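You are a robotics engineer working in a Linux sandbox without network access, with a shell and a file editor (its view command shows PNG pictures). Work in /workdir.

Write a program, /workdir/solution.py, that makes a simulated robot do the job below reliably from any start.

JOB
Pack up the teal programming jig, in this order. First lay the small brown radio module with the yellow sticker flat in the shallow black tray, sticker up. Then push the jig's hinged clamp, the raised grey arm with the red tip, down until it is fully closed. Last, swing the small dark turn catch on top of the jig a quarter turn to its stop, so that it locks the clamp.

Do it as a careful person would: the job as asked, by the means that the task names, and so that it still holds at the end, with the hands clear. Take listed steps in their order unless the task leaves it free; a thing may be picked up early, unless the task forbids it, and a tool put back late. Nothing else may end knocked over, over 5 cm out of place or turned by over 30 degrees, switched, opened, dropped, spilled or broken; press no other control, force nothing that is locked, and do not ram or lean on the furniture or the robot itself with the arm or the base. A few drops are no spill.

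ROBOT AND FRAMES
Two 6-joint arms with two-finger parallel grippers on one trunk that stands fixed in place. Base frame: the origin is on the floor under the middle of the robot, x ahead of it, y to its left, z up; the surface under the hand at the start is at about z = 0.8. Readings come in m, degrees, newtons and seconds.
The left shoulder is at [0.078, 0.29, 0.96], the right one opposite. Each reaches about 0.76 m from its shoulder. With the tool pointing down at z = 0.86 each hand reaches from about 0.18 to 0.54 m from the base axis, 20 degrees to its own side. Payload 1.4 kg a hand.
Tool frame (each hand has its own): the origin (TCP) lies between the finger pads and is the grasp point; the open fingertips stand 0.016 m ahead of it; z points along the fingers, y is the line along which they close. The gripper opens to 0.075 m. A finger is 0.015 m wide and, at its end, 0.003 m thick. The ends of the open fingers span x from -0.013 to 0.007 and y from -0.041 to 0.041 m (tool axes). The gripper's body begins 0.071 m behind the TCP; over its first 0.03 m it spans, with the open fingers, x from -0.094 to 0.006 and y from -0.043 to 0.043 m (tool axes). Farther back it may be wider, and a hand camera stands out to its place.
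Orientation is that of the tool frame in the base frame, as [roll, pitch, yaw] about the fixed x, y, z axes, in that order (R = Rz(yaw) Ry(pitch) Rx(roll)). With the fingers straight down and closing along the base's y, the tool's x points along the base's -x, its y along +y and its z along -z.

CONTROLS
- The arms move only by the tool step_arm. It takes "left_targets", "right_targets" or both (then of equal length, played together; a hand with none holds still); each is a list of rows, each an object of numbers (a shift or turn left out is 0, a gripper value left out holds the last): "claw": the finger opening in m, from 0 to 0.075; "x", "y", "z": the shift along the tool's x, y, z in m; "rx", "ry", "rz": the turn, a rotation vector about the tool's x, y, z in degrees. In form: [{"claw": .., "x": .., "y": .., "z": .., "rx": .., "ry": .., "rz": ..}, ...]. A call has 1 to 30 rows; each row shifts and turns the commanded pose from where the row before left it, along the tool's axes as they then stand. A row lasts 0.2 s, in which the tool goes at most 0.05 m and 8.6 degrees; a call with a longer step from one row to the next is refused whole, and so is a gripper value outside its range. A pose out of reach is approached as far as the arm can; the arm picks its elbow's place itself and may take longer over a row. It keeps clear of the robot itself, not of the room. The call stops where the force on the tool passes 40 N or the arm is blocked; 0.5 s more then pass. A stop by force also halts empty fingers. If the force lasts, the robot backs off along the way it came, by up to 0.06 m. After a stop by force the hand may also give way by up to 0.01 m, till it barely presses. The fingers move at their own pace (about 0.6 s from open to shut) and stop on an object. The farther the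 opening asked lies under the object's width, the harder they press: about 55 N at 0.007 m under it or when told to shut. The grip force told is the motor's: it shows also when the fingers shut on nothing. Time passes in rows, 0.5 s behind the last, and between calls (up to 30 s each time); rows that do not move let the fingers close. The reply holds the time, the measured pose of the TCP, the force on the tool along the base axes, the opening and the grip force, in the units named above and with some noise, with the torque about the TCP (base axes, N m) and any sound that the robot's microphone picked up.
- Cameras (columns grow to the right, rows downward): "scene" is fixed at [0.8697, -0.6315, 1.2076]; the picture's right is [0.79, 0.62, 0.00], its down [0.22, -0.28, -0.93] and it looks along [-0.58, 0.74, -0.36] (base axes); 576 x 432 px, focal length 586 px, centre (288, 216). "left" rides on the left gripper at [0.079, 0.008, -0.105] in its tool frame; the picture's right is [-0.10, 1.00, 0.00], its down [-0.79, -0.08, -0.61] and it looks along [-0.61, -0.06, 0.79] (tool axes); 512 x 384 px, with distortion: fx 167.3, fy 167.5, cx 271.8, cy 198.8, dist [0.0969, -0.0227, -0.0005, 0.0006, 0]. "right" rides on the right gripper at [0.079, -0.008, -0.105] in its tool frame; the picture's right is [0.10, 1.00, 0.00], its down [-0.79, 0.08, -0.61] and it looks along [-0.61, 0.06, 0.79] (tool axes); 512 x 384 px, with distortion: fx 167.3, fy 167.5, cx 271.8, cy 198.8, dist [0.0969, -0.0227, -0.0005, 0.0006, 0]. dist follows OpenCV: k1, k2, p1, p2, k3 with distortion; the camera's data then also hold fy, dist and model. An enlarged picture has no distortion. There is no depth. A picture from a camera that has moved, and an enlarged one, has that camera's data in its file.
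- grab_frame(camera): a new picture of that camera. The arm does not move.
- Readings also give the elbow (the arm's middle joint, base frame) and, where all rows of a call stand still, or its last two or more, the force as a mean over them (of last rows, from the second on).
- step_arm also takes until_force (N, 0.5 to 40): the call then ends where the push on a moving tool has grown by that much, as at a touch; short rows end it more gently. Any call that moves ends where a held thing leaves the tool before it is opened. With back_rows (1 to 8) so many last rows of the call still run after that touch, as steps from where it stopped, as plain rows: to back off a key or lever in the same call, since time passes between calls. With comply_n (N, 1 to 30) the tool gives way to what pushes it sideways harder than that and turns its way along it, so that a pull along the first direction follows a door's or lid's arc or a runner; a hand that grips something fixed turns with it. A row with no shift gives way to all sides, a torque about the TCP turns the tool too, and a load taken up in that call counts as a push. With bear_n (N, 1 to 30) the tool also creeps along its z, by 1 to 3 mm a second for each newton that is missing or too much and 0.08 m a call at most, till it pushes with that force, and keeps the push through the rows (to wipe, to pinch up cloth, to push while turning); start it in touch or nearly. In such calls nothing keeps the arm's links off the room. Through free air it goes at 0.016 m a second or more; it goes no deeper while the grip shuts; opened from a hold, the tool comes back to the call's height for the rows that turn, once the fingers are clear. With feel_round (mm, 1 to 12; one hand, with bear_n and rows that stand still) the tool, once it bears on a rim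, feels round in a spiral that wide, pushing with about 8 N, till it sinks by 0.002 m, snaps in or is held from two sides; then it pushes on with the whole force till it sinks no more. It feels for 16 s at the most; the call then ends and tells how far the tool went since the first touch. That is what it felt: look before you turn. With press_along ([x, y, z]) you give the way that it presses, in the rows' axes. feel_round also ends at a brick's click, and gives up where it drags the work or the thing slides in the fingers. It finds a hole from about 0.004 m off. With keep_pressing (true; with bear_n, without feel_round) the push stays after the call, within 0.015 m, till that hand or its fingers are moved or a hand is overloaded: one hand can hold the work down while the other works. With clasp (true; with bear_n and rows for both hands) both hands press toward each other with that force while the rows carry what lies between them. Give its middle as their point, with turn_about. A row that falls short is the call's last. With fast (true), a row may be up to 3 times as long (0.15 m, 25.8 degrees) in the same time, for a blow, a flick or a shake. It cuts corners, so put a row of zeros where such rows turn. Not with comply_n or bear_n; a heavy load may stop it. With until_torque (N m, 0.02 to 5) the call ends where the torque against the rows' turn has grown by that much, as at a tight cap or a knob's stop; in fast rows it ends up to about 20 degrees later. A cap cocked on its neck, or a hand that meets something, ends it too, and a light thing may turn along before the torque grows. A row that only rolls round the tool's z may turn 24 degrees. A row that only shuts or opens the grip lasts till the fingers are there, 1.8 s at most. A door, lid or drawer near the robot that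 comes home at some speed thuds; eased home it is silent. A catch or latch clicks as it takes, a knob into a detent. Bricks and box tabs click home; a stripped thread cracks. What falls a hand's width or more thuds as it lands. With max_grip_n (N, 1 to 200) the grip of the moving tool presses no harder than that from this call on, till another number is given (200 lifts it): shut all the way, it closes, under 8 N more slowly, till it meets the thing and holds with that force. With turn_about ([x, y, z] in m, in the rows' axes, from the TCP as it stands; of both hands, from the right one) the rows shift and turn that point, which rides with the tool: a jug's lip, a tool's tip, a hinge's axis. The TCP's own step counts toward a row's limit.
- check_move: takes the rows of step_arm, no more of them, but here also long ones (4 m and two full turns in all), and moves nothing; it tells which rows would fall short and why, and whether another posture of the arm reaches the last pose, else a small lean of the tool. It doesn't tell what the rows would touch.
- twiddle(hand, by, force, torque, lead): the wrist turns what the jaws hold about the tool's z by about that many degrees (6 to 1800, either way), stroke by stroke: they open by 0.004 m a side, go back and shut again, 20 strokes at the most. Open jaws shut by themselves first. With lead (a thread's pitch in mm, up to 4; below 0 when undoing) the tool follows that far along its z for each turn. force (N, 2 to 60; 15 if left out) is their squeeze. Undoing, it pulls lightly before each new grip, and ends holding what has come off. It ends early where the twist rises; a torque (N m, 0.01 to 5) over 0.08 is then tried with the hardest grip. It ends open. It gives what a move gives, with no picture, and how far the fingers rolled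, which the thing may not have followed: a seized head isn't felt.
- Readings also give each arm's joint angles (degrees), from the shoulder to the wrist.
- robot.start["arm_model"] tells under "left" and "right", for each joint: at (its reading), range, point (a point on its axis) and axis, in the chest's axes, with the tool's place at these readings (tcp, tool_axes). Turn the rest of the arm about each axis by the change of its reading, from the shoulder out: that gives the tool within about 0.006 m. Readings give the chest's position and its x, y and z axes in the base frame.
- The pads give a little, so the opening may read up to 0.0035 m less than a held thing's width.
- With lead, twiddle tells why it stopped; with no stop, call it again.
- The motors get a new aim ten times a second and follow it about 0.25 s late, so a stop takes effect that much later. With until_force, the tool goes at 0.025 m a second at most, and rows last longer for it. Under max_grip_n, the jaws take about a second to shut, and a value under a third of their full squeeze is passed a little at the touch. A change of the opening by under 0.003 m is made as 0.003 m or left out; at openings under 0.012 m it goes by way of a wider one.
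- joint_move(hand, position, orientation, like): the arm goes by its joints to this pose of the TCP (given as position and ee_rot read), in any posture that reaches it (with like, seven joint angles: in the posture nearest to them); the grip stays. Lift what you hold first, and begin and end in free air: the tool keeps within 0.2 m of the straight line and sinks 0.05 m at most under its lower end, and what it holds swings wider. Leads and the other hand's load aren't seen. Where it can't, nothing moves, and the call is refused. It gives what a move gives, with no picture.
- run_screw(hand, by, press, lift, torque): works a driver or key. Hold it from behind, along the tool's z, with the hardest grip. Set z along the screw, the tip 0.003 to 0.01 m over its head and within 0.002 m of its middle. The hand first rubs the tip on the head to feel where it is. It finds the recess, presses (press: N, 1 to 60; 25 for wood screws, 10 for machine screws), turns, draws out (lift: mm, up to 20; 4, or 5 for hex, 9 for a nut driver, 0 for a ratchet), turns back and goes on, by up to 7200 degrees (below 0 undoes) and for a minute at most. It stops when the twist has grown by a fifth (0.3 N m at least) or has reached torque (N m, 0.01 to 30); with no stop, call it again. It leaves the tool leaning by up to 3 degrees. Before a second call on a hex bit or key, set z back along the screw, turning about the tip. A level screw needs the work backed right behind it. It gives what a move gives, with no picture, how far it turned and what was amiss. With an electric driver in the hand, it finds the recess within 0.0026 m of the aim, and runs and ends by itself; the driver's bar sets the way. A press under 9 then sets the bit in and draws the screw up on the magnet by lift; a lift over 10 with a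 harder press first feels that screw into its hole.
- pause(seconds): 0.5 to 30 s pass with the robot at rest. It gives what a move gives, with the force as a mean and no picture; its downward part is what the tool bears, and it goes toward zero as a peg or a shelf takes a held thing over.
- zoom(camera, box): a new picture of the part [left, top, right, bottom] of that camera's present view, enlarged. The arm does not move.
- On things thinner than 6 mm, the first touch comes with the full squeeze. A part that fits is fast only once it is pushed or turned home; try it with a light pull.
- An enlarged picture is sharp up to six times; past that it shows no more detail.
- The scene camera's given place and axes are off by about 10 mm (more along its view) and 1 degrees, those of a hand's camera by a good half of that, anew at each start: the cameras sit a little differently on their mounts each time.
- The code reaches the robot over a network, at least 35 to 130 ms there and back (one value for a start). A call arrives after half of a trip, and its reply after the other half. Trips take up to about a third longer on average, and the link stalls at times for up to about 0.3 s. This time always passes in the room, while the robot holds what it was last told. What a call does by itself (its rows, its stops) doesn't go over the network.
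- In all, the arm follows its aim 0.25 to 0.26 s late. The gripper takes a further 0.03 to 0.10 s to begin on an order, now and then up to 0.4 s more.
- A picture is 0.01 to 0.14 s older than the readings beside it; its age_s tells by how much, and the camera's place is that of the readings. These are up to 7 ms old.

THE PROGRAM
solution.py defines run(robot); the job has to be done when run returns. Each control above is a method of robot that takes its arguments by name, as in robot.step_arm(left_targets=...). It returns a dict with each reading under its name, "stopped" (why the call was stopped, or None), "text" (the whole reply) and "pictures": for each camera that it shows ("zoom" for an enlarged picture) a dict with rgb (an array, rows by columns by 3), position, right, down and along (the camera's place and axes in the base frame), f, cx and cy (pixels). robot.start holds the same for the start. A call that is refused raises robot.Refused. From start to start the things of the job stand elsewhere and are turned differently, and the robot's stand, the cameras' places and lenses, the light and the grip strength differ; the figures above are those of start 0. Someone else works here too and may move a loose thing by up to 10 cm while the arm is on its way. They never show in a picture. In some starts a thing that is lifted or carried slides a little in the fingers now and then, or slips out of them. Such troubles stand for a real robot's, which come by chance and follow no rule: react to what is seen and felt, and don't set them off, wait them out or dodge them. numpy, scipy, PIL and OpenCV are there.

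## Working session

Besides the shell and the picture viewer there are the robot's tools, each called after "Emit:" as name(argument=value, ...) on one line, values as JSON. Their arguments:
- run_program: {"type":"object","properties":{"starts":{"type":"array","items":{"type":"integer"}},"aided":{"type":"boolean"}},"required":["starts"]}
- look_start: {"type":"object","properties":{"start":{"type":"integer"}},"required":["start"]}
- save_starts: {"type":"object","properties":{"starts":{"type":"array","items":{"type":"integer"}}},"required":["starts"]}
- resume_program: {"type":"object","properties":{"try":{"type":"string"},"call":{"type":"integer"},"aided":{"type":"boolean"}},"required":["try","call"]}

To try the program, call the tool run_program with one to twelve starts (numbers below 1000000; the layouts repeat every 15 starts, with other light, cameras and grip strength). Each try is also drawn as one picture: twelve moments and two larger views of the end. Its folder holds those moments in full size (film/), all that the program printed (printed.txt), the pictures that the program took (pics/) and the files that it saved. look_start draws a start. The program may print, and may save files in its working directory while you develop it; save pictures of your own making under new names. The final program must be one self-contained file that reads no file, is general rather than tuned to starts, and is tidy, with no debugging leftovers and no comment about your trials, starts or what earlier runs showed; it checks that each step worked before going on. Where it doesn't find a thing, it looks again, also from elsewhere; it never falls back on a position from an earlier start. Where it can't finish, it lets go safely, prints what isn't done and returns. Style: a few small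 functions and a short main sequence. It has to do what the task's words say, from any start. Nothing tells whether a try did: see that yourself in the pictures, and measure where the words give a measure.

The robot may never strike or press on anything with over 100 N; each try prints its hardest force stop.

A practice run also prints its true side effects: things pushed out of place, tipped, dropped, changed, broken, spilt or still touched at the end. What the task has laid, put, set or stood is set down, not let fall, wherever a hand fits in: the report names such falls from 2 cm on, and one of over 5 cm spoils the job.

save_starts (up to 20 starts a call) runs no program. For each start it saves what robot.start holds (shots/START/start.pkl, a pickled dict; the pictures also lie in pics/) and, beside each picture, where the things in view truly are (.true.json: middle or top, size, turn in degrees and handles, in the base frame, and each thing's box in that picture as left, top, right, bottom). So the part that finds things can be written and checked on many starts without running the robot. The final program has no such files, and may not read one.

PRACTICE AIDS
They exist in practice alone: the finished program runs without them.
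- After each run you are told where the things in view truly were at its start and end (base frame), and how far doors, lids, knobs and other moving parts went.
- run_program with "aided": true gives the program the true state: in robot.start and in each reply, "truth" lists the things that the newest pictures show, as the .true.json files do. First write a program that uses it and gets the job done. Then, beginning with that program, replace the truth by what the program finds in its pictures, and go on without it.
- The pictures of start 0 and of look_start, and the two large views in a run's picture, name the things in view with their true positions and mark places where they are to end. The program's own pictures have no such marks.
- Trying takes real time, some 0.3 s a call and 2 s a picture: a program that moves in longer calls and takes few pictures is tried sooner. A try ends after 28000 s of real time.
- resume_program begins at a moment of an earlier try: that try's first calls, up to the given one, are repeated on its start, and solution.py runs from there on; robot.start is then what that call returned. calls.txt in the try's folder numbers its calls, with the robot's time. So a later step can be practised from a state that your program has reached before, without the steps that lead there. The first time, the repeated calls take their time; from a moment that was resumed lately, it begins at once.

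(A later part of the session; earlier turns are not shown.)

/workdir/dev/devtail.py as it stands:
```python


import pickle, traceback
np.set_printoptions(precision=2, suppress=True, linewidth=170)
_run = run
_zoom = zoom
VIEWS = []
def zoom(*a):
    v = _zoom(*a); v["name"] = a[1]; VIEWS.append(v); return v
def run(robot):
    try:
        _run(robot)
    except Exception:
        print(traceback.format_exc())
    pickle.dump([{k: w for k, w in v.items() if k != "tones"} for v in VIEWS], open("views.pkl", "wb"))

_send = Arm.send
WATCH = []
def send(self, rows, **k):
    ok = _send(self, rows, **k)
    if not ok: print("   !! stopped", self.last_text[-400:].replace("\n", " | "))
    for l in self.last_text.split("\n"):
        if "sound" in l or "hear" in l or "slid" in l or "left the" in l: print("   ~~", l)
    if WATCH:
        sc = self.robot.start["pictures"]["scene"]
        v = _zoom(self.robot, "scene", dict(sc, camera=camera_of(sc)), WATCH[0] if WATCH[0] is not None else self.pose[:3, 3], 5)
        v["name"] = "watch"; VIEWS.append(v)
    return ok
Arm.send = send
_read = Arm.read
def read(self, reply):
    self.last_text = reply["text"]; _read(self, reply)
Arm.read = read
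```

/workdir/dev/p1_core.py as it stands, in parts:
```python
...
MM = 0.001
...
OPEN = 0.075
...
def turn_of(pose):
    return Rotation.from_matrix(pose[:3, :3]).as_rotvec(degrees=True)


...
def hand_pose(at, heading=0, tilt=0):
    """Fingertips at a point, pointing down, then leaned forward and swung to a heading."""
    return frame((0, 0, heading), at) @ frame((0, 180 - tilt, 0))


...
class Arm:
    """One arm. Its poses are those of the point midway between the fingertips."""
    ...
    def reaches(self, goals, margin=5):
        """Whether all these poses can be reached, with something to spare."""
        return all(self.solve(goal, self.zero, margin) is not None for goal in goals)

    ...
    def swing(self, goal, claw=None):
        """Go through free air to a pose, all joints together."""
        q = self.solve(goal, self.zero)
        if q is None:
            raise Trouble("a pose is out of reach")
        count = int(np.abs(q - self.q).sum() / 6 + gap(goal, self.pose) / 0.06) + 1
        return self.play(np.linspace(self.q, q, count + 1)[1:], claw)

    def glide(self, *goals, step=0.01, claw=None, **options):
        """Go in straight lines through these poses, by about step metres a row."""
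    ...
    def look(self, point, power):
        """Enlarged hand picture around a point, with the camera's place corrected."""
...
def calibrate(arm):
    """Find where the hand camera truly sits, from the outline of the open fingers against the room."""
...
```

View /tmp/a.png

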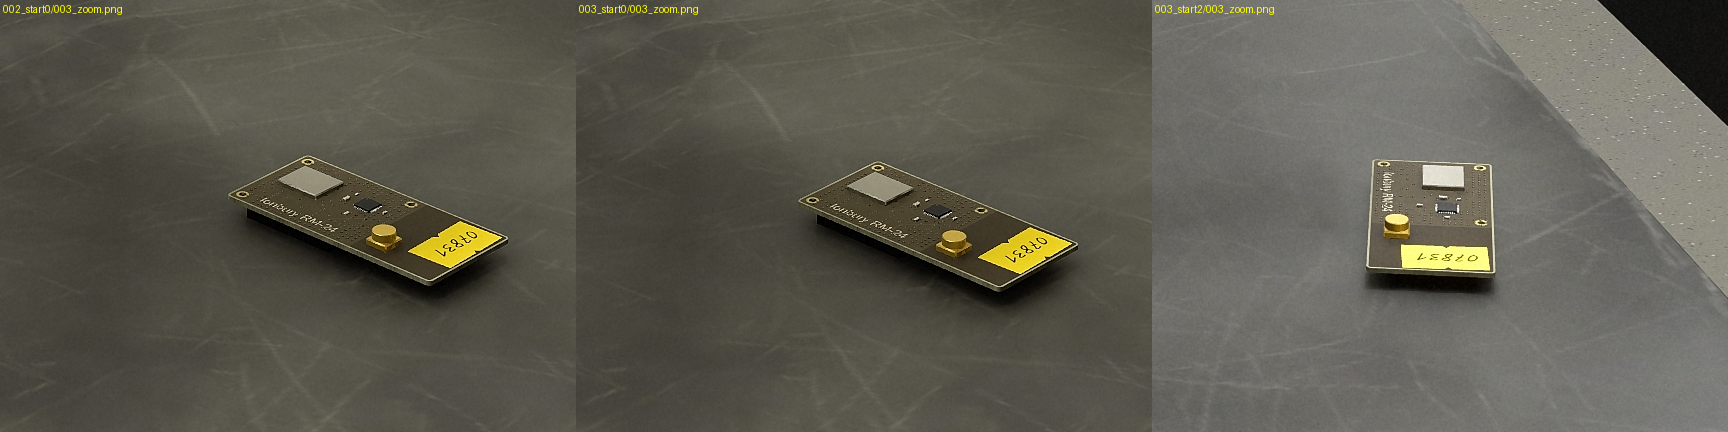

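```bash
cd /workdir/dev; cat > e5.py <<'E'


def run(robot):
    T = {t["name"]: t for t in robot.start["truth"]}
    m, t = T["spare radio module with the yellow sticker"], T["black module tray"]
    left, right = Arm(robot, "left"), Arm(robot, "right")
    def tag(s): VIEWS[-1]["tag"] = s; VIEWS[-1]["truth"] = T; VIEWS[-1]["hand"] = arm.pose
    for arm in (left, right):
        calibrate(arm); tag("cal")
        print("mount", arm.mount[:3, 3] / MM, turn_of(arm.mount))
    arm = left
    arm.swing(hand_pose((0.35, 0.05, 1.04), -20, 12))
    arm.look((0.40, -0.08, 0.8), 1.4); tag("surveyL")
    arm.swing(hand_pose((0.40, 0.38, 1.04), 15, 60))
    arm = right
    arm.swing(hand_pose((0.35, -0.12, 1.04), 0, 12))
    arm.look((0.38, -0.12, 0.8), 1.4); tag("surveyR")
    best = None
    for flip in (0, 180):
        for tl in range(0, 50, 5):
            if arm.reaches([hand_pose((*m["centre"][:2], z), m["yaw"] + flip, tl) for z in (0.8, 0.89)], 4):
                if best is None or tl < best[1]: best = (m["yaw"] + flip, tl)
    h, tl = best
    arm.swing(hand_pose((*m["centre"][:2], 0.89), h, tl), 0.055)
    arm.look(m["centre"], 2); tag("mod90")
    arm.glide(hand_pose((*m["centre"][:2], 0.835), h, tl))
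    arm.look(m["centre"], 3); tag("mod35")
    arm.glide(hand_pose((*m["centre"][:2], 0.86), h, tl), claw=0.03)
    hb = np.degrees(np.arctan2(t["centre"][1] + 0.3, t["centre"][0] - 0.06))
    arm.swing(hand_pose((*t["centre"][:2], 0.86), hb, tl))
    arm.glide(hand_pose((*t["centre"][:2], 0.835), hb, tl))
    arm.look(t["centre"], 1.4); tag("tray35")
    arm.glide(hand_pose((*t["centre"][:2], 0.89), hb, tl), claw=OPEN)
    arm.look(t["centre"], 1.7); tag("tray90")
E
cat p1_core.py p2_jig.py e5.py devtail.py > ../solution.py
```

```text
(no output)
```

Emit:
run_program(starts=[3,4,5,6,7,8,9,10,11,12,13,14], aided=true)

```text
start 3: the program ran to its end; ended at 19 s after 6 calls; force stops 0; side effects: none; picture: runs/009_start3/film.png
truly, at the start (base frame, m): spare radio module with the yellow sticker middle [0.373, -0.061, 0.805], turned 180.0 degrees; black module tray middle [0.375, -0.19, 0.804], turned -12.0 degrees; jig clamp middle [0.646, 0.074, 0.881], turned to 105.0 degrees (shut 0.0, open 105.0); jig turn catch middle [0.593, 0.102, 0.852], turned to 90.0 degrees (shut 0.0, open 90.0); START key middle [0.554, -0.008, 0.83], slid to -0.0 (shut 0.0, open 0.002); tester contact arm middle [0.549, -0.306, 0.834], turned to -40.0 degrees (shut -40.0, open 0.0); coin cell tester middle [0.54, -0.33, 0.811], turned -90.0 degrees; spare radio module with the orange sticker middle [0.28, -0.45, 0.805], turned -90.0 degrees; module programming jig middle [0.59, 0.04, 0.823], turned -90.0 degrees; coin cell marked A middle [0.515, -0.45, 0.802], turned 30.0 degrees; memory stick middle [0.647, -0.296, 0.804], turned -11.0 degrees
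truly, at the end (base frame, m): spare radio module with the yellow sticker middle [0.373, -0.061, 0.805], turned 180.0 degrees; black module tray middle [0.375, -0.19, 0.804], turned -12.0 degrees; jig clamp middle [0.646, 0.074, 0.881], turned to 105.0 degrees (shut 0.0, open 105.0); jig turn catch middle [0.593, 0.102, 0.852], turned to 90.0 degrees (shut 0.0, open 90.0); tester contact arm middle [0.549, -0.306, 0.834], turned to -40.0 degrees (shut -40.0, open 0.0); coin cell tester middle [0.54, -0.33, 0.811], turned -90.0 degrees; coin cell marked A middle [0.515, -0.45, 0.802], turned 30.0 degrees; coin cell marked B middle [0.503, -0.486, 0.802], turned 30.0 degrees; memory stick middle [0.647, -0.296, 0.804], turned -11.0 degrees; module programming jig middle [0.59, 0.04, 0.823], turned -90.0 degrees; START key middle [0.554, -0.008, 0.83], slid to -0.0 (shut 0.0, open 0.002); coin cell marked C middle [0.515, -0.522, 0.802], turned 30.0 degrees; bronze pocket drive middle [0.62, -0.46, 0.804], turned -78.0 degrees; FLASH key middle [0.728, -0.267, 0.84], slid to -0.0 (shut 0.0, open 0.002); METER key middle [0.728, -0.233, 0.84], slid to -0.0 (shut 0.0, open 0.002); SAVE key middle [0.728, -0.301, 0.84], slid to -0.0 (shut 0.0, open 0.002)
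truly, parts that move: jig clamp turns from 0 (shut) to 105 (open) degrees: 105 at the start, 105 to 105 on the way, 105 at the end; jig turn catch turns from 0 (shut) to 90 (open) degrees: 90 at the start, 90 to 90 on the way, 90 at the end; START key slides from 0 (shut) to 2 (open) mm: -0 at the start, -0 to -0 on the way, -0 at the end; tester contact arm turns from -40 (shut) to 0 (open) degrees: -40 at the start, -40 to -40 on the way, -40 at the end; METER key slides from 0 (shut) to 2 (open) mm: -0 at the start, -0 to -0 on the way, -0 at the end; LOG key slides from 0 (shut) to 2 (open) mm: -0 at the start, -0 to -0 on the way, -0 at the end; FLASH key slides from 0 (shut) to 2 (open) mm: -0 at the start, -0 to -0 on the way, -0 at the end; SAVE key slides from 0 (shut) to 2 (open) mm: -0 at the start, -0 to -0 on the way, -0 at the end
mount [ -0.2  -10.44  -4.52] [ 0.19 -0.    0.02]
mount [-1.52 -1.59 -0.61] [-0.15 -0.05  0.23]
Traceback (most recent call last):
  File "solution.py", line 529, in run
    _run(robot)
    ~~~~^^^^^^^
  File "solution.py", line 495, in run
    arm.swing(hand_pose((0.35, 0.05, 1.04), -20, 12))
    ~~~~~~~~~^^^^^^^^^^^^^^^^^^^^^^^^^^^^^^^^^^^^^^^^
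  File "solution.py", line 143, in swing
    raise Trouble("a pose is out of reach")
<run_path>.Trouble: a pose is out of reach

start 4: the program ran to its end; ended at 19 s after 6 calls; force stops 0; side effects: none; picture: runs/009_start4/film.png
truly, at the start (base frame, m): spare radio module with the yellow sticker middle [0.426, 0.072, 0.805], turned 9.0 degrees; black module tray middle [0.397, -0.091, 0.804], turned -111.0 degrees; jig clamp middle [0.646, 0.074, 0.881], turned to 105.0 degrees (shut 0.0, open 105.0); jig turn catch middle [0.593, 0.102, 0.852], turned to 90.0 degrees (shut 0.0, open 90.0); spare radio module with the orange sticker middle [0.39, -0.274, 0.805], turned -90.0 degrees; START key middle [0.554, -0.008, 0.83], slid to -0.0 (shut 0.0, open 0.002); spare radio module with the blue sticker middle [0.39, -0.374, 0.805], turned -90.0 degrees; module programming jig middle [0.59, 0.04, 0.823], turned -90.0 degrees; tester contact arm middle [0.549, -0.306, 0.834], turned to -40.0 degrees (shut -40.0, open 0.0); coin cell tester middle [0.54, -0.33, 0.811], turned -90.0 degrees
truly, at the end (base frame, m): spare radio module with the yellow sticker middle [0.426, 0.072, 0.805], turned 9.0 degrees; black module tray middle [0.397, -0.091, 0.804], turned -111.0 degrees; jig clamp middle [0.646, 0.074, 0.881], turned to 105.0 degrees (shut 0.0, open 105.0); jig turn catch middle [0.593, 0.102, 0.852], turned to 90.0 degrees (shut 0.0, open 90.0); spare radio module with the orange sticker middle [0.39, -0.274, 0.805], turned -90.0 degrees; tester contact arm middle [0.549, -0.306, 0.834], turned to -40.0 degrees (shut -40.0, open 0.0); spare radio module with the blue sticker middle [0.39, -0.374, 0.805], turned -90.0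 degrees; coin cell tester middle [0.54, -0.33, 0.811], turned -90.0 degrees; coin cell marked A middle [0.515, -0.45, 0.802], turned 30.0 degrees; coin cell marked B middle [0.503, -0.486, 0.802], turned 30.0 degrees; memory stick middle [0.647, -0.296, 0.804], turned -11.0 degrees; module programming jig middle [0.59, 0.04, 0.823], turned -90.0 degrees; START key middle [0.554, -0.008, 0.83], slid to -0.0 (shut 0.0, open 0.002); bronze pocket drive middle [0.62, -0.46, 0.804], turned -78.0 degrees; FLASH key middle [0.728, -0.267, 0.84], slid to -0.0 (shut 0.0, open 0.002); METER key middle [0.728, -0.233, 0.84], slid to -0.0 (shut 0.0, open 0.002)
truly, parts that move: jig clamp turns from 0 (shut) to 105 (open) degrees: 105 at the start, 105 to 105 on the way, 105 at the end; jig turn catch turns from 0 (shut) to 90 (open) degrees: 90 at the start, 90 to 90 on the way, 90 at the end; START key slides from 0 (shut) to 2 (open) mm: -0 at the start, -0 to -0 on the way, -0 at the end; tester contact arm turns from -40 (shut) to 0 (open) degrees: -40 at the start, -40 to -40 on the way, -40 at the end; LOG key slides from 0 (shut) to 2 (open) mm: -0 at the start, -0 to -0 on the way, -0 at the end; PING key slides from 0 (shut) to 2 (open) mm: -0 at the start, -0 to -0 on the way, -0 at the end; METER key slides from 0 (shut) to 2 (open) mm: -0 at the start, -0 to -0 on the way, -0 at the end; FLASH key slides from 0 (shut) to 2 (open) mm: -0 at the start, -0 to -0 on the way, -0 at the end
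mount [0.48 1.07 2.63] [-0.44 -0.11  0.34]
mount [ 0.89  3.04 -7.84] [-0.51 -0.13  0.32]
Traceback (most recent call last):
  File "solution.py", line 529, in run
    _run(robot)
    ~~~~^^^^^^^
  File "solution.py", line 495, in run
    arm.swing(hand_pose((0.35, 0.05, 1.04), -20, 12))
    ~~~~~~~~~^^^^^^^^^^^^^^^^^^^^^^^^^^^^^^^^^^^^^^^^
  File "solution.py", line 143, in swing
    raise Trouble("a pose is out of reach")
<run_path>.Trouble: a pose is out of reach

start 5: the program ran to its end; ended at 19 s after 6 calls; force stops 0; side effects: none; picture: runs/009_start5/film.png
truly, at the start (base frame, m): spare radio module with the yellow sticker middle [0.407, 0.071, 0.805], turned 95.0 degrees; black module tray middle [0.342, -0.214, 0.804], turned 11.0 degrees; jig clamp middle [0.696, 0.074, 0.881], turned to 105.0 degrees (shut 0.0, open 105.0); jig turn catch middle [0.643, 0.102, 0.852], turned to 90.0 degrees (shut 0.0, open 90.0); START key middle [0.604, -0.008, 0.83], slid to -0.0 (shut 0.0, open 0.002); spare radio module with the orange sticker middle [0.299, -0.45, 0.805], turned -90.0 degrees; tester contact arm middle [0.599, -0.306, 0.834], turned to -40.0 degrees (shut -40.0, open 0.0); coin cell tester middle [0.59, -0.33, 0.811], turned -90.0 degrees; module programming jig middle [0.64, 0.04, 0.823], turned -90.0 degrees
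truly, at the end (base frame, m): spare radio module with the yellow sticker middle [0.407, 0.071, 0.805], turned 95.0 degrees; black module tray middle [0.342, -0.214, 0.804], turned 11.0 degrees; jig clamp middle [0.696, 0.074, 0.881], turned to 105.0 degrees (shut 0.0, open 105.0); jig turn catch middle [0.643, 0.102, 0.852], turned to 90.0 degrees (shut 0.0, open 90.0); tester contact arm middle [0.599, -0.306, 0.834], turned to -40.0 degrees (shut -40.0, open 0.0); coin cell tester middle [0.59, -0.33, 0.811], turned -90.0 degrees; spare radio module with the orange sticker middle [0.299, -0.45, 0.805], turned -90.0 degrees; coin cell marked A middle [0.565, -0.45, 0.802], turned 30.0 degrees; coin cell marked B middle [0.553, -0.486, 0.802], turned 30.0 degrees; memory stick middle [0.697, -0.296, 0.804], turned -11.0 degrees; coin cell marked C middle [0.565, -0.522, 0.802], turned 30.0 degrees; START key middle [0.604, -0.008, 0.83], slid to -0.0 (shut 0.0, open 0.002); bronze pocket drive middle [0.67, -0.46, 0.804], turned -78.0 degrees; module programming jig middle [0.64, 0.04, 0.823], turned -90.0 degrees; FLASH key middle [0.778, -0.267, 0.84], slid to -0.0 (shut 0.0, open 0.002); SAVE key middle [0.778, -0.301, 0.84], slid to -0.0 (shut 0.0, open 0.002)
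truly, parts that move: jig clamp turns from 0 (shut) to 105 (open) degrees: 105 at the start, 105 to 105 on the way, 105 at the end; jig turn catch turns from 0 (shut) to 90 (open) degrees: 90 at the start, 90 to 90 on the way, 90 at the end; START key slides from 0 (shut) to 2 (open) mm: -0 at the start, -0 to -0 on the way, -0 at the end; tester contact arm turns from -40 (shut) to 0 (open) degrees: -40 at the start, -40 to -40 on the way, -40 at the end; METER key slides from 0 (shut) to 2 (open) mm: -0 at the start, -0 to -0 on the way, -0 at the end; LOG key slides from 0 (shut) to 2 (open) mm: -0 at the start, -0 to -0 on the way, -0 at the end; FLASH key slides from 0 (shut) to 2 (open) mm: -0 at the start, -0 to -0 on the way, -0 at the end; SAVE key slides from 0 (shut) to 2 (open) mm: -0 at the start, -0 to -0 on the way, -0 at the end
mount [ 2.24 -3.2  -8.43] [ 0.02 -0.06  0.03]
mount [2.77 2.05 9.89] [-0.1  -0.15 -0.05]
Traceback (most recent call last):
  File "solution.py", line 529, in run
    _run(robot)
    ~~~~^^^^^^^
  File "solution.py", line 495, in run
    arm.swing(hand_pose((0.35, 0.05, 1.04), -20, 12))
    ~~~~~~~~~^^^^^^^^^^^^^^^^^^^^^^^^^^^^^^^^^^^^^^^^
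  File "solution.py", line 143, in swing
    raise Trouble("a pose is out of reach")
<run_path>.Trouble: a pose is out of reach

start 6: the program ran to its end; ended at 21 s after 6 calls; force stops 0; side effects: none; picture: runs/009_start6/film.png
truly, at the start (base frame, m): spare radio module with the yellow sticker middle [0.488, 0.055, 0.805], turned 5.0 degrees; black module tray middle [0.485, -0.167, 0.804], turned -88.0 degrees; jig clamp middle [0.696, 0.074, 0.881], turned to 105.0 degrees (shut 0.0, open 105.0); jig turn catch middle [0.643, 0.102, 0.852], turned to 90.0 degrees (shut 0.0, open 90.0); START key middle [0.604, -0.008, 0.83], slid to -0.0 (shut 0.0, open 0.002); module programming jig middle [0.64, 0.04, 0.823], turned -90.0 degrees; spare radio module with the orange sticker middle [0.362, -0.45, 0.805], turned -90.0 degrees
truly, at the end (base frame, m): spare radio module with the yellow sticker middle [0.488, 0.055, 0.805], turned 5.0 degrees; black module tray middle [0.485, -0.167, 0.804], turned -88.0 degrees; jig clamp middle [0.696, 0.074, 0.881], turned to 105.0 degrees (shut 0.0, open 105.0); jig turn catch middle [0.643, 0.102, 0.852], turned to 90.0 degrees (shut 0.0, open 90.0); tester contact arm middle [0.599, -0.306, 0.834], turned to -40.0 degrees (shut -40.0, open 0.0); coin cell tester middle [0.59, -0.33, 0.811], turned -90.0 degrees; coin cell marked A middle [0.565, -0.45, 0.802], turned 30.0 degrees; coin cell marked B middle [0.553, -0.486, 0.802], turned 30.0 degrees; module programming jig middle [0.64, 0.04, 0.823], turned -90.0 degrees; START key middle [0.604, -0.008, 0.83], slid to -0.0 (shut 0.0, open 0.002); memory stick middle [0.697, -0.296, 0.804], turned -11.0 degrees; coin cell marked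 C middle [0.565, -0.522, 0.802], turned 30.0 degrees; bronze pocket drive middle [0.67, -0.46, 0.804], turned -78.0 degrees; FLASH key middle [0.778, -0.267, 0.84], slid to -0.0 (shut 0.0, open 0.002); METER key middle [0.778, -0.233, 0.84], slid to -0.0 (shut 0.0, open 0.002); SAVE key middle [0.778, -0.301, 0.84], slid to -0.0 (shut 0.0, open 0.002)
truly, parts that move: jig clamp turns from 0 (shut) to 105 (open) degrees: 105 at the start, 105 to 105 on the way, 105 at the end; jig turn catch turns from 0 (shut) to 90 (open) degrees: 90 at the start, 90 to 90 on the way, 90 at the end; START key slides from 0 (shut) to 2 (open) mm: -0 at the start, -0 to -0 on the way, -0 at the end; tester contact arm turns from -40 (shut) to 0 (open) degrees: -40 at the start, -40 to -40 on the way, -40 at the end; PING key slides from 0 (shut) to 2 (open) mm: -0 at the start, -0 to -0 on the way, -0 at the end; LOG key slides from 0 (shut) to 2 (open) mm: -0 at the start, -0 to -0 on the way, -0 at the end; METER key slides from 0 (shut) to 2 (open) mm: -0 at the start, -0 to -0 on the way, -0 at the end; FLASH key slides from 0 (shut) to 2 (open) mm: -0 at the start, -0 to -0 on the way, -0 at the end
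mount [-5.18  0.45  3.13] [ 0.36 -0.29 -0.19]
mount [1.6  4.94 1.57] [-0.01  0.22 -0.06]
Traceback (most recent call last):
  File "solution.py", line 529, in run
    _run(robot)
    ~~~~^^^^^^^
  File "solution.py", line 495, in run
    arm.swing(hand_pose((0.35, 0.05, 1.04), -20, 12))
    ~~~~~~~~~^^^^^^^^^^^^^^^^^^^^^^^^^^^^^^^^^^^^^^^^
  File "solution.py", line 143, in swing
    raise Trouble("a pose is out of reach")
<run_path>.Trouble: a pose is out of reach

start 7: the program ran to its end; ended at 20 s after 6 calls; force stops 0; side effects: none; picture: runs/009_start7/film.png
truly, at the start (base frame, m): spare radio module with the yellow sticker middle [0.418, 0.015, 0.805], turned -128.0 degrees; black module tray middle [0.399, -0.236, 0.804], turned 60.0 degrees; jig clamp middle [0.646, 0.074, 0.881], turned to 105.0 degrees (shut 0.0, open 105.0); jig turn catch middle [0.593, 0.102, 0.852], turned to 90.0 degrees (shut 0.0, open 90.0); START key middle [0.554, -0.008, 0.83], slid to -0.0 (shut 0.0, open 0.002); tester contact arm middle [0.549, -0.306, 0.834], turned to -40.0 degrees (shut -40.0, open 0.0); module programming jig middle [0.59, 0.04, 0.823], turned -90.0 degrees; coin cell tester middle [0.54, -0.33, 0.811], turned -90.0 degrees; spare radio module with the orange sticker middle [0.458, -0.45, 0.805], turned -90.0 degrees; coin cell marked A middle [0.515, -0.45, 0.802], turned 30.0 degrees; memory stick middle [0.647, -0.296, 0.804], turned -11.0 degrees; coin cell marked B middle [0.503, -0.486, 0.802], turned 30.0 degrees
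truly, at the end (base frame, m): spare radio module with the yellow sticker middle [0.418, 0.015, 0.805], turned -128.0 degrees; black module tray middle [0.399, -0.236, 0.804], turned 60.0 degrees; jig clamp middle [0.646, 0.074, 0.881], turned to 105.0 degrees (shut 0.0, open 105.0); jig turn catch middle [0.593, 0.102, 0.852], turned to 90.0 degrees (shut 0.0, open 90.0); tester contact arm middle [0.549, -0.306, 0.834], turned to -40.0 degrees (shut -40.0, open 0.0); coin cell tester middle [0.54, -0.33, 0.811], turned -90.0 degrees; spare radio module with the orange sticker middle [0.458, -0.45, 0.805], turned -90.0 degrees; coin cell marked A middle [0.515, -0.45, 0.802], turned 30.0 degrees; coin cell marked B middle [0.503, -0.486, 0.802], turned 30.0 degrees; memory stick middle [0.647, -0.296, 0.804], turned -11.0 degrees; START key middle [0.554, -0.008, 0.83], slid to -0.0 (shut 0.0, open 0.002); module programming jig middle [0.59, 0.04, 0.823], turned -90.0 degrees; coin cell marked C middle [0.515, -0.522, 0.802], turned 30.0 degrees; spare radio module with the blue sticker middle [0.458, -0.55, 0.805], turned -90.0 degrees; bronze pocket drive middle [0.62, -0.46, 0.804], turned -78.0 degrees; FLASH key middle [0.728, -0.267, 0.84], slid to -0.0 (shut 0.0, open 0.002)
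truly, parts that move: jig clamp turns from 0 (shut) to 105 (open) degrees: 105 at the start, 105 to 105 on the way, 105 at the end; jig turn catch turns from 0 (shut) to 90 (open) degrees: 90 at the start, 90 to 90 on the way, 90 at the end; START key slides from 0 (shut) to 2 (open) mm: -0 at the start, -0 to -0 on the way, -0 at the end; tester contact arm turns from -40 (shut) to 0 (open) degrees: -40 at the start, -40 to -40 on the way, -40 at the end; METER key slides from 0 (shut) to 2 (open) mm: -0 at the start, -0 to -0 on the way, -0 at the end; LOG key slides from 0 (shut) to 2 (open) mm: -0 at the start, -0 to -0 on the way, -0 at the end; FLASH key slides from 0 (shut) to 2 (open) mm: -0 at the start, -0 to -0 on the way, -0 at the end; PING key slides from 0 (shut) to 2 (open) mm: -0 at the start, -0 to -0 on the way, -0 at the end
mount [ 0.4  -4.55 11.14] [ 0.29 -0.03 -0.24]
mount [-3.86  0.96  2.42] [-0.35 -0.25  0.22]
Traceback (most recent call last):
  File "solution.py", line 529, in run
    _run(robot)
    ~~~~^^^^^^^
  File "solution.py", line 495, in run
    arm.swing(hand_pose((0.35, 0.05, 1.04), -20, 12))
    ~~~~~~~~~^^^^^^^^^^^^^^^^^^^^^^^^^^^^^^^^^^^^^^^^
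  File "solution.py", line 143, in swing
    raise Trouble("a pose is out of reach")
<run_path>.Trouble: a pose is out of reach

start 8: the program ran to its end; ended at 21 s after 6 calls; force stops 0; side effects: none; picture: runs/009_start8/film.png
truly, at the start (base frame, m): spare radio module with the yellow sticker middle [0.452, -0.009, 0.805], turned -148.0 degrees; black module tray middle [0.361, -0.304, 0.804], turned -38.0 degrees; jig clamp middle [0.696, 0.074, 0.881], turned to 105.0 degrees (shut 0.0, open 105.0); jig turn catch middle [0.643, 0.102, 0.852], turned to 90.0 degrees (shut 0.0, open 90.0); START key middle [0.604, -0.008, 0.83], slid to -0.0 (shut 0.0, open 0.002); spare radio module with the orange sticker middle [0.338, -0.45, 0.805], turned -90.0 degrees; module programming jig middle [0.64, 0.04, 0.823], turned -90.0 degrees; tester contact arm middle [0.599, -0.306, 0.834], turned to -40.0 degrees (shut -40.0, open 0.0)
truly, at the end (base frame, m): spare radio module with the yellow sticker middle [0.452, -0.009, 0.805], turned -148.0 degrees; black module tray middle [0.361, -0.304, 0.804], turned -38.0 degrees; jig clamp middle [0.696, 0.074, 0.881], turned to 105.0 degrees (shut 0.0, open 105.0); jig turn catch middle [0.643, 0.102, 0.852], turned to 90.0 degrees (shut 0.0, open 90.0); tester contact arm middle [0.599, -0.306, 0.834], turned to -40.0 degrees (shut -40.0, open 0.0); coin cell tester middle [0.59, -0.33, 0.811], turned -90.0 degrees; spare radio module with the orange sticker middle [0.338, -0.45, 0.805], turned -90.0 degrees; coin cell marked A middle [0.565, -0.45, 0.802], turned 30.0 degrees; spare radio module with the blue sticker middle [0.338, -0.55, 0.805], turned -90.0 degrees; memory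 stick middle [0.697, -0.296, 0.804], turned -11.0 degrees; START key middle [0.604, -0.008, 0.83], slid to -0.0 (shut 0.0, open 0.002); module programming jig middle [0.64, 0.04, 0.823], turned -90.0 degrees; bronze pocket drive middle [0.67, -0.46, 0.804], turned -78.0 degrees; FLASH key middle [0.778, -0.267, 0.84], slid to -0.0 (shut 0.0, open 0.002); METER key middle [0.778, -0.233, 0.84], slid to -0.0 (shut 0.0, open 0.002); SAVE key middle [0.778, -0.301, 0.84], slid to -0.0 (shut 0.0, open 0.002)
truly, parts that move: jig clamp turns from 0 (shut) to 105 (open) degrees: 105 at the start, 105 to 105 on the way, 105 at the end; jig turn catch turns from 0 (shut) to 90 (open) degrees: 90 at the start, 90 to 90 on the way, 90 at the end; START key slides from 0 (shut) to 2 (open) mm: -0 at the start, -0 to -0 on the way, -0 at the end; tester contact arm turns from -40 (shut) to 0 (open) degrees: -40 at the start, -40 to -40 on the way, -40 at the end; PING key slides from 0 (shut) to 2 (open) mm: -0 at the start, -0 to -0 on the way, -0 at the end; LOG key slides from 0 (shut) to 2 (open) mm: -0 at the start, -0 to -0 on the way, -0 at the end; METER key slides from 0 (shut) to 2 (open) mm: -0 at the start, -0 to -0 on the way, -0 at the end; FLASH key slides from 0 (shut) to 2 (open) mm: -0 at the start, -0 to -0 on the way, -0 at the end
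mount [-2.84 -6.45  5.59] [ 0.16 -0.08 -0.09]
mount [ 1.76 -8.81  5.04] [-0.41 -0.22  0.35]
Traceback (most recent call last):
  File "solution.py", line 529, in run
    _run(robot)
    ~~~~^^^^^^^
  File "solution.py", line 495, in run
    arm.swing(hand_pose((0.35, 0.05, 1.04), -20, 12))
    ~~~~~~~~~^^^^^^^^^^^^^^^^^^^^^^^^^^^^^^^^^^^^^^^^
  File "solution.py", line 143, in swing
    raise Trouble("a pose is out of reach")
<run_path>.Trouble: a pose is out of reach

start 9: the program ran to its end; ended at 19 s after 6 calls; force stops 0; side effects: none; picture: runs/009_start9/film.png
truly, at the start (base frame, m): spare radio module with the yellow sticker middle [0.48, -0.142, 0.805], turned 20.0 degrees; black module tray middle [0.422, -0.343, 0.804], turned -160.0 degrees; jig clamp middle [0.696, 0.024, 0.881], turned to 105.0 degrees (shut 0.0, open 105.0); jig turn catch middle [0.643, 0.052, 0.852], turned to 90.0 degrees (shut 0.0, open 90.0); tester contact arm middle [0.599, -0.356, 0.834], turned to -40.0 degrees (shut -40.0, open 0.0); coin cell tester middle [0.59, -0.38, 0.811], turned -90.0 degrees; START key middle [0.604, -0.058, 0.83], slid to -0.0 (shut 0.0, open 0.002); spare radio module with the orange sticker middle [0.44, -0.531, 0.805], turned -90.0 degrees; coin cell marked A middle [0.565, -0.5, 0.802], turned 30.0 degrees; module programming jig middle [0.64, -0.01, 0.823], turned -90.0 degrees; coin cell marked B middle [0.553, -0.536, 0.802], turned 30.0 degrees; memory stick middle [0.697, -0.346, 0.804], turned -11.0 degrees
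truly, at the end (base frame, m): spare radio module with the yellow sticker middle [0.48, -0.142, 0.805], turned 20.0 degrees; black module tray middle [0.422, -0.343, 0.804], turned -160.0 degrees; jig clamp middle [0.696, 0.024, 0.881], turned to 105.0 degrees (shut 0.0, open 105.0); jig turn catch middle [0.643, 0.052, 0.852], turned to 90.0 degrees (shut 0.0, open 90.0); tester contact arm middle [0.599, -0.356, 0.834], turned to -40.0 degrees (shut -40.0, open 0.0); coin cell tester middle [0.59, -0.38, 0.811], turned -90.0 degrees; spare radio module with the orange sticker middle [0.44, -0.531, 0.805], turned -90.0 degrees; START key middle [0.604, -0.058, 0.83], slid to -0.0 (shut 0.0, open 0.002); coin cell marked A middle [0.565, -0.5, 0.802], turned 30.0 degrees; memory stick middle [0.697, -0.346, 0.804], turned -11.0 degrees; coin cell marked B middle [0.553, -0.536, 0.802], turned 30.0 degrees; module programming jig middle [0.64, -0.01, 0.823], turned -90.0 degrees; coin cell marked C middle [0.565, -0.572, 0.802], turned 30.0 degrees; METER key middle [0.778, -0.283, 0.84], slid to -0.0 (shut 0.0, open 0.002); LOG key middle [0.778, -0.249, 0.84], slid to -0.0 (shut 0.0, open 0.002); FLASH key middle [0.778, -0.317, 0.84], slid to -0.0 (shut 0.0, open 0.002)
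truly, parts that move: jig clamp turns from 0 (shut) to 105 (open) degrees: 105 at the start, 105 to 105 on the way, 105 at the end; jig turn catch turns from 0 (shut) to 90 (open) degrees: 90 at the start, 90 to 90 on the way, 90 at the end; tester contact arm turns from -40 (shut) to 0 (open) degrees: -40 at the start, -40 to -40 on the way, -40 at the end; START key slides from 0 (shut) to 2 (open) mm: -0 at the start, -0 to -0 on the way, -0 at the end; LOG key slides from 0 (shut) to 2 (open) mm: -0 at the start, -0 to -0 on the way, -0 at the end; METER key slides from 0 (shut) to 2 (open) mm: -0 at the start, -0 to -0 on the way, -0 at the end; PING key slides from 0 (shut) to 2 (open) mm: -0 at the start, -0 to -0 on the way, -0 at the end; FLASH key slides from 0 (shut) to 2 (open) mm: -0 at the start, -0 to -0 on the way, -0 at the end
mount [8.62 4.97 4.33] [-0.07 -0.03 -0.04]
mount [-6.04 -2.3  -5.67] [-0.17 -0.02  0.1 ]
Traceback (most recent call last):
  File "solution.py", line 529, in run
    _run(robot)
    ~~~~^^^^^^^
  File "solution.py", line 495, in run
    arm.swing(hand_pose((0.35, 0.05, 1.04), -20, 12))
    ~~~~~~~~~^^^^^^^^^^^^^^^^^^^^^^^^^^^^^^^^^^^^^^^^
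  File "solution.py", line 143, in swing
    raise Trouble("a pose is out of reach")
<run_path>.Trouble: a pose is out of reach

start 10: the program ran to its end; ended at 20 s after 6 calls; force stops 0; side effects: none; picture: runs/009_start10/film.png
truly, at the start (base frame, m): spare radio module with the yellow sticker middle [0.429, -0.068, 0.805], turned -129.0 degrees; black module tray middle [0.358, -0.225, 0.804], turned -152.0 degrees; jig clamp middle [0.696, 0.024, 0.881], turned to 105.0 degrees (shut 0.0, open 105.0); jig turn catch middle [0.643, 0.052, 0.852], turned to 90.0 degrees (shut 0.0, open 90.0); START key middle [0.604, -0.058, 0.83], slid to -0.0 (shut 0.0, open 0.002); spare radio module with the orange sticker middle [0.282, -0.5, 0.805], turned -90.0 degrees; tester contact arm middle [0.599, -0.356, 0.834], turned to -40.0 degrees (shut -40.0, open 0.0); coin cell tester middle [0.59, -0.38, 0.811], turned -90.0 degrees; module programming jig middle [0.64, -0.01, 0.823], turned -90.0 degrees
truly, at the end (base frame, m): spare radio module with the yellow sticker middle [0.429, -0.068, 0.805], turned -129.0 degrees; black module tray middle [0.358, -0.225, 0.804], turned -152.0 degrees; jig clamp middle [0.696, 0.024, 0.881], turned to 105.0 degrees (shut 0.0, open 105.0); jig turn catch middle [0.643, 0.052, 0.852], turned to 90.0 degrees (shut 0.0, open 90.0); tester contact arm middle [0.599, -0.356, 0.834], turned to -40.0 degrees (shut -40.0, open 0.0); coin cell tester middle [0.59, -0.38, 0.811], turned -90.0 degrees; START key middle [0.604, -0.058, 0.83], slid to -0.0 (shut 0.0, open 0.002); coin cell marked A middle [0.565, -0.5, 0.802], turned 30.0 degrees; memory stick middle [0.697, -0.346, 0.804], turned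 -11.0 degrees; coin cell marked B middle [0.553, -0.536, 0.802], turned 30.0 degrees; module programming jig middle [0.64, -0.01, 0.823], turned -90.0 degrees; coin cell marked C middle [0.565, -0.572, 0.802], turned 30.0 degrees; LOG key middle [0.778, -0.249, 0.84], slid to -0.0 (shut 0.0, open 0.002); METER key middle [0.778, -0.283, 0.84], slid to -0.0 (shut 0.0, open 0.002); PING key middle [0.778, -0.215, 0.84], slid to -0.0 (shut 0.0, open 0.002); FLASH key middle [0.778, -0.317, 0.84], slid to -0.0 (shut 0.0, open 0.002)
truly, parts that move: jig clamp turns from 0 (shut) to 105 (open) degrees: 105 at the start, 105 to 105 on the way, 105 at the end; jig turn catch turns from 0 (shut) to 90 (open) degrees: 90 at the start, 90 to 90 on the way, 90 at the end; START key slides from 0 (shut) to 2 (open) mm: -0 at the start, -0 to -0 on the way, -0 at the end; tester contact arm turns from -40 (shut) to 0 (open) degrees: -40 at the start, -40 to -40 on the way, -40 at the end; LOG key slides from 0 (shut) to 2 (open) mm: -0 at the start, -0 to -0 on the way, -0 at the end; PING key slides from 0 (shut) to 2 (open) mm: -0 at the start, -0 to -0 on the way, -0 at the end; METER key slides from 0 (shut) to 2 (open) mm: -0 at the start, -0 to -0 on the way, -0 at the end; FLASH key slides from 0 (shut) to 2 (open) mm: -0 at the start, -0 to -0 on the way, -0 at the end
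mount [-6.8   2.8  11.17] [ 0.01 -0.1   0.07]
mount [-1.22  1.85  4.98] [-0.4  -0.22  0.27]
Traceback (most recent call last):
  File "solution.py", line 529, in run
    _run(robot)
    ~~~~^^^^^^^
  File "solution.py", line 495, in run
    arm.swing(hand_pose((0.35, 0.05, 1.04), -20, 12))
    ~~~~~~~~~^^^^^^^^^^^^^^^^^^^^^^^^^^^^^^^^^^^^^^^^
  File "solution.py", line 143, in swing
    raise Trouble("a pose is out of reach")
<run_path>.Trouble: a pose is out of reach

start 11: the program ran to its end; ended at 24 s after 8 calls; force stops 0; side effects: none; picture: runs/009_start11/film.png
truly, at the start (base frame, m): spare radio module with the yellow sticker middle [0.497, 0.095, 0.805], turned 166.0 degrees; black module tray middle [0.349, -0.023, 0.804], turned -50.0 degrees; jig clamp middle [0.696, 0.074, 0.881], turned to 105.0 degrees (shut 0.0, open 105.0); jig turn catch middle [0.643, 0.102, 0.852], turned to 90.0 degrees (shut 0.0, open 90.0); spare radio module with the orange sticker middle [0.44, -0.256, 0.805], turned -90.0 degrees; spare radio module with the blue sticker middle [0.44, -0.356, 0.805], turned -90.0 degrees; START key middle [0.604, -0.008, 0.83], slid to -0.0 (shut 0.0, open 0.002); module programming jig middle [0.64, 0.04, 0.823], turned -90.0 degrees; tester contact arm middle [0.599, -0.306, 0.834], turned to -40.0 degrees (shut -40.0, open 0.0)
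truly, at the end (base frame, m): spare radio module with the yellow sticker middle [0.497, 0.095, 0.805], turned 166.0 degrees; black module tray middle [0.349, -0.023, 0.804], turned -50.0 degrees; jig clamp middle [0.696, 0.074, 0.881], turned to 105.0 degrees (shut 0.0, open 105.0); jig turn catch middle [0.643, 0.102, 0.852], turned to 90.0 degrees (shut 0.0, open 90.0); spare radio module with the orange sticker middle [0.44, -0.256, 0.805], turned -90.0 degrees; spare radio module with the blue sticker middle [0.44, -0.356, 0.805], turned -90.0 degrees; tester contact arm middle [0.599, -0.306, 0.834], turned to -40.0 degrees (shut -40.0, open 0.0); coin cell tester middle [0.59, -0.33, 0.811], turned -90.0 degrees; coin cell marked A middle [0.565, -0.45, 0.802], turned 30.0 degrees; coin cell marked B middle [0.553, -0.486, 0.802], turned 30.0 degrees; memory stick middle [0.697, -0.296, 0.804], turned -11.0 degrees; coin cell marked C middle [0.565, -0.522, 0.802], turned 30.0 degrees; START key middle [0.604, -0.008, 0.83], slid to -0.0 (shut 0.0, open 0.002); module programming jig middle [0.64, 0.04, 0.823], turned -90.0 degrees; bronze pocket drive middle [0.67, -0.46, 0.804], turned -78.0 degrees; FLASH key middle [0.778, -0.267, 0.84], slid to -0.0 (shut 0.0, open 0.002)
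truly, parts that move: jig clamp turns from 0 (shut) to 105 (open) degrees: 105 at the start, 105 to 105 on the way, 105 at the end; jig turn catch turns from 0 (shut) to 90 (open) degrees: 90 at the start, 90 to 90 on the way, 90 at the end; START key slides from 0 (shut) to 2 (open) mm: -0 at the start, -0 to -0 on the way, -0 at the end; tester contact arm turns from -40 (shut) to 0 (open) degrees: -40 at the start, -40 to -40 on the way, -40 at the end; FLASH key slides from 0 (shut) to 2 (open) mm: -0 at the start, -0 to -0 on the way, -0 at the end
mount [7.23 4.21 8.68] [ 0.08 -0.1   0.06]
mount [ 1.46  3.34 -5.5 ] [-0.21  0.03  0.09]
Traceback (most recent call last):
  File "solution.py", line 529, in run
    _run(robot)
    ~~~~^^^^^^^
  File "solution.py", line 495, in run
    arm.swing(hand_pose((0.35, 0.05, 1.04), -20, 12))
    ~~~~~~~~~^^^^^^^^^^^^^^^^^^^^^^^^^^^^^^^^^^^^^^^^
  File "solution.py", line 143, in swing
    raise Trouble("a pose is out of reach")
<run_path>.Trouble: a pose is out of reach

start 12: the program ran to its end; ended at 21 s after 6 calls; force stops 0; side effects: none; picture: runs/009_start12/film.png
truly, at the start (base frame, m): spare radio module with the yellow sticker middle [0.359, 0.11, 0.805], turned 81.0 degrees; black module tray middle [0.277, -0.109, 0.804], turned -166.0 degrees; jig clamp middle [0.646, 0.074, 0.881], turned to 105.0 degrees (shut 0.0, open 105.0); jig turn catch middle [0.593, 0.102, 0.852], turned to 90.0 degrees (shut 0.0, open 90.0); START key middle [0.554, -0.008, 0.83], slid to -0.0 (shut 0.0, open 0.002); module programming jig middle [0.59, 0.04, 0.823], turned -90.0 degrees; tester contact arm middle [0.549, -0.306, 0.834], turned to -40.0 degrees (shut -40.0, open 0.0); coin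 cell tester middle [0.54, -0.33, 0.811], turned -90.0 degrees; spare radio module with the orange sticker middle [0.293, -0.45, 0.805], turned -90.0 degrees
truly, at the end (base frame, m): spare radio module with the yellow sticker middle [0.359, 0.11, 0.805], turned 81.0 degrees; black module tray middle [0.277, -0.109, 0.804], turned -166.0 degrees; jig clamp middle [0.646, 0.074, 0.881], turned to 105.0 degrees (shut 0.0, open 105.0); jig turn catch middle [0.593, 0.102, 0.852], turned to 90.0 degrees (shut 0.0, open 90.0); tester contact arm middle [0.549, -0.306, 0.834], turned to -40.0 degrees (shut -40.0, open 0.0); coin cell tester middle [0.54, -0.33, 0.811], turned -90.0 degrees; memory stick middle [0.647, -0.296, 0.804], turned -11.0 degrees; START key middle [0.554, -0.008, 0.83], slid to -0.0 (shut 0.0, open 0.002); bronze pocket drive middle [0.62, -0.46, 0.804], turned -78.0 degrees; module programming jig middle [0.59, 0.04, 0.823], turned -90.0 degrees; FLASH key middle [0.728, -0.267, 0.84], slid to -0.0 (shut 0.0, open 0.002); SAVE key middle [0.728, -0.301, 0.84], slid to -0.0 (shut 0.0, open 0.002); METER key middle [0.728, -0.233, 0.84], slid to -0.0 (shut 0.0, open 0.002); HALT key middle [0.728, -0.335, 0.84], slid to -0.0 (shut 0.0, open 0.002); LOG key middle [0.728, -0.199, 0.84], slid to -0.0 (shut 0.0, open 0.002); PING key middle [0.728, -0.165, 0.84], slid to -0.0 (shut 0.0, open 0.002)
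truly, parts that move: jig clamp turns from 0 (shut) to 105 (open) degrees: 105 at the start, 105 to 105 on the way, 105 at the end; jig turn catch turns from 0 (shut) to 90 (open) degrees: 90 at the start, 90 to 90 on the way, 90 at the end; START key slides from 0 (shut) to 2 (open) mm: -0 at the start, -0 to -0 on the way, -0 at the end; tester contact arm turns from -40 (shut) to 0 (open) degrees: -40 at the start, -40 to -40 on the way, -40 at the end; PING key slides from 0 (shut) to 2 (open) mm: -0 at the start, -0 to -0 on the way, -0 at the end; LOG key slides from 0 (shut) to 2 (open) mm: -0 at the start, -0 to -0 on the way, -0 at the end; FLASH key slides from 0 (shut) to 2 (open) mm: -0 at the start, -0 to -0 on the way, -0 at the end; SAVE key slides from 0 (shut) to 2 (open) mm: -0 at the start, -0 to -0 on the way, -0 at the end
mount [ 4.87  0.67 -4.29] [-0.18 -0.16  0.07]
mount [ 7.84 -0.41 -4.5 ] [-0.19  0.09  0.2 ]
Traceback (most recent call last):
  File "solution.py", line 529, in run
    _run(robot)
    ~~~~^^^^^^^
  File "solution.py", line 495, in run
    arm.swing(hand_pose((0.35, 0.05, 1.04), -20, 12))
    ~~~~~~~~~^^^^^^^^^^^^^^^^^^^^^^^^^^^^^^^^^^^^^^^^
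  File "solution.py", line 143, in swing
    raise Trouble("a pose is out of reach")
<run_path>.Trouble: a pose is out of reach

start 13: the program ran to its end; ended at 19 s after 6 calls; force stops 0; side effects: none; picture: runs/009_start13/film.png
truly, at the start (base frame, m): spare radio module with the yellow sticker middle [0.377, 0.055, 0.805], turned 30.0 degrees; black module tray middle [0.393, -0.291, 0.804], turned 111.0 degrees; jig clamp middle [0.646, 0.074, 0.881], turned to 105.0 degrees (shut 0.0, open 105.0); jig turn catch middle [0.593, 0.102, 0.852], turned to 90.0 degrees (shut 0.0, open 90.0); START key middle [0.554, -0.008, 0.83], slid to -0.0 (shut 0.0, open 0.002); tester contact arm middle [0.549, -0.306, 0.834], turned to -40.0 degrees (shut -40.0, open 0.0); coin cell tester middle [0.54, -0.33, 0.811], turned -90.0 degrees; module programming jig middle [0.59, 0.04, 0.823], turned -90.0 degrees; spare radio module with the orange sticker middle [0.421, -0.45, 0.805], turned -90.0 degrees; coin cell marked A middle [0.515, -0.45, 0.802], turned 30.0 degrees; memory stick middle [0.647, -0.296, 0.804], turned -11.0 degrees; coin cell marked B middle [0.503, -0.486, 0.802], turned 30.0 degrees
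truly, at the end (base frame, m): spare radio module with the yellow sticker middle [0.377, 0.055, 0.805], turned 30.0 degrees; black module tray middle [0.393, -0.291, 0.804], turned 111.0 degrees; jig clamp middle [0.646, 0.074, 0.881], turned to 105.0 degrees (shut 0.0, open 105.0); jig turn catch middle [0.593, 0.102, 0.852], turned to 90.0 degrees (shut 0.0, open 90.0); tester contact arm middle [0.549, -0.306, 0.834], turned to -40.0 degrees (shut -40.0, open 0.0); coin cell tester middle [0.54, -0.33, 0.811], turned -90.0 degrees; spare radio module with the orange sticker middle [0.421, -0.45, 0.805], turned -90.0 degrees; coin cell marked A middle [0.515, -0.45, 0.802], turned 30.0 degrees; memory stick middle [0.647, -0.296, 0.804], turned -11.0 degrees; coin cell marked B middle [0.503, -0.486, 0.802], turned 30.0 degrees; coin cell marked C middle [0.515, -0.522, 0.802], turned 30.0 degrees; START key middle [0.554, -0.008, 0.83], slid to -0.0 (shut 0.0, open 0.002); bronze pocket drive middle [0.62, -0.46, 0.804], turned -78.0 degrees; FLASH key middle [0.728, -0.267, 0.84], slid to -0.0 (shut 0.0, open 0.002); SAVE key middle [0.728, -0.301, 0.84], slid to -0.0 (shut 0.0, open 0.002); METER key middle [0.728, -0.233, 0.84], slid to -0.0 (shut 0.0, open 0.002)
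truly, parts that move: jig clamp turns from 0 (shut) to 105 (open) degrees: 105 at the start, 105 to 105 on the way, 105 at the end; jig turn catch turns from 0 (shut) to 90 (open) degrees: 90 at the start, 90 to 90 on the way, 90 at the end; START key slides from 0 (shut) to 2 (open) mm: -0 at the start, -0 to -0 on the way, -0 at the end; tester contact arm turns from -40 (shut) to 0 (open) degrees: -40 at the start, -40 to -40 on the way, -40 at the end; METER key slides from 0 (shut) to 2 (open) mm: -0 at the start, -0 to -0 on the way, -0 at the end; LOG key slides from 0 (shut) to 2 (open) mm: -0 at the start, -0 to -0 on the way, -0 at the end; FLASH key slides from 0 (shut) to 2 (open) mm: -0 at the start, -0 to -0 on the way, -0 at the end; PING key slides from 0 (shut) to 2 (open) mm: -0 at the start, -0 to -0 on the way, -0 at the end
mount [-8.41  0.27  6.86] [-0.16 -0.17  0.13]
mount [-0.96  0.01 -1.5 ] [-0.51 -0.05  0.27]
Traceback (most recent call last):
  File "solution.py", line 529, in run
    _run(robot)
    ~~~~^^^^^^^
  File "solution.py", line 495, in run
    arm.swing(hand_pose((0.35, 0.05, 1.04), -20, 12))
    ~~~~~~~~~^^^^^^^^^^^^^^^^^^^^^^^^^^^^^^^^^^^^^^^^
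  File "solution.py", line 143, in swing
    raise Trouble("a pose is out of reach")
<run_path>.Trouble: a pose is out of reach

start 14: the program ran to its end; ended at 21 s after 6 calls; force stops 0; side effects: none; picture: runs/009_start14/film.png
truly, at the start (base frame, m): spare radio module with the yellow sticker middle [0.317, 0.082, 0.805], turned -51.0 degrees; black module tray middle [0.44, -0.135, 0.804], turned -117.0 degrees; jig clamp middle [0.646, 0.074, 0.881], turned to 105.0 degrees (shut 0.0, open 105.0); jig turn catch middle [0.593, 0.102, 0.852], turned to 90.0 degrees (shut 0.0, open 90.0); START key middle [0.554, -0.008, 0.83], slid to -0.0 (shut 0.0, open 0.002); module programming jig middle [0.59, 0.04, 0.823], turned -90.0 degrees; tester contact arm middle [0.549, -0.306, 0.834], turned to -40.0 degrees (shut -40.0, open 0.0); coin cell tester middle [0.54, -0.33, 0.811], turned -90.0 degrees; spare radio module with the orange sticker middle [0.282, -0.45, 0.805], turned -90.0 degrees
truly, at the end (base frame, m): spare radio module with the yellow sticker middle [0.317, 0.082, 0.805], turned -51.0 degrees; black module tray middle [0.44, -0.135, 0.804], turned -117.0 degrees; jig clamp middle [0.646, 0.074, 0.881], turned to 105.0 degrees (shut 0.0, open 105.0); jig turn catch middle [0.593, 0.102, 0.852], turned to 90.0 degrees (shut 0.0, open 90.0); tester contact arm middle [0.549, -0.306, 0.834], turned to -40.0 degrees (shut -40.0, open 0.0); coin cell tester middle [0.54, -0.33, 0.811], turned -90.0 degrees; spare radio module with the orange sticker middle [0.282, -0.45, 0.805], turned -90.0 degrees; coin cell marked B middle [0.503, -0.486, 0.802], turned 30.0 degrees; memory stick middle [0.647, -0.296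, 0.804], turned -11.0 degrees; module programming jig middle [0.59, 0.04, 0.823], turned -90.0 degrees; START key middle [0.554, -0.008, 0.83], slid to -0.0 (shut 0.0, open 0.002); bronze pocket drive middle [0.62, -0.46, 0.804], turned -78.0 degrees; FLASH key middle [0.728, -0.267, 0.84], slid to -0.0 (shut 0.0, open 0.002); METER key middle [0.728, -0.233, 0.84], slid to -0.0 (shut 0.0, open 0.002); SAVE key middle [0.728, -0.301, 0.84], slid to -0.0 (shut 0.0, open 0.002); LOG key middle [0.728, -0.199, 0.84], slid to -0.0 (shut 0.0, open 0.002)
truly, parts that move: jig clamp turns from 0 (shut) to 105 (open) degrees: 105 at the start, 105 to 105 on the way, 105 at the end; jig turn catch turns from 0 (shut) to 90 (open) degrees: 90 at the start, 90 to 90 on the way, 90 at the end; START key slides from 0 (shut) to 2 (open) mm: -0 at the start, -0 to -0 on the way, -0 at the end; tester contact arm turns from -40 (shut) to 0 (open) degrees: -40 at the start, -40 to -40 on the way, -40 at the end; PING key slides from 0 (shut) to 2 (open) mm: -0 at the start, -0 to -0 on the way, -0 at the end; LOG key slides from 0 (shut) to 2 (open) mm: -0 at the start, -0 to -0 on the way, -0 at the end; METER key slides from 0 (shut) to 2 (open) mm: -0 at the start, -0 to -0 on the way, -0 at the end; FLASH key slides from 0 (shut) to 2 (open) mm: -0 at the start, -0 to -0 on the way, -0 at the end
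mount [1.27 0.99 5.06] [ 0.04 -0.11  0.1 ]
mount [ 2.94 -5.35  1.31] [-0.09 -0.07  0.08]
Traceback (most recent call last):
  File "solution.py", line 529, in run
    _run(robot)
    ~~~~^^^^^^^
  File "solution.py", line 495, in run
    arm.swing(hand_pose((0.35, 0.05, 1.04), -20, 12))
    ~~~~~~~~~^^^^^^^^^^^^^^^^^^^^^^^^^^^^^^^^^^^^^^^^
  File "solution.py", line 143, in swing
    raise Trouble("a pose is out of reach")
<run_path>.Trouble: a pose is out of reach
```

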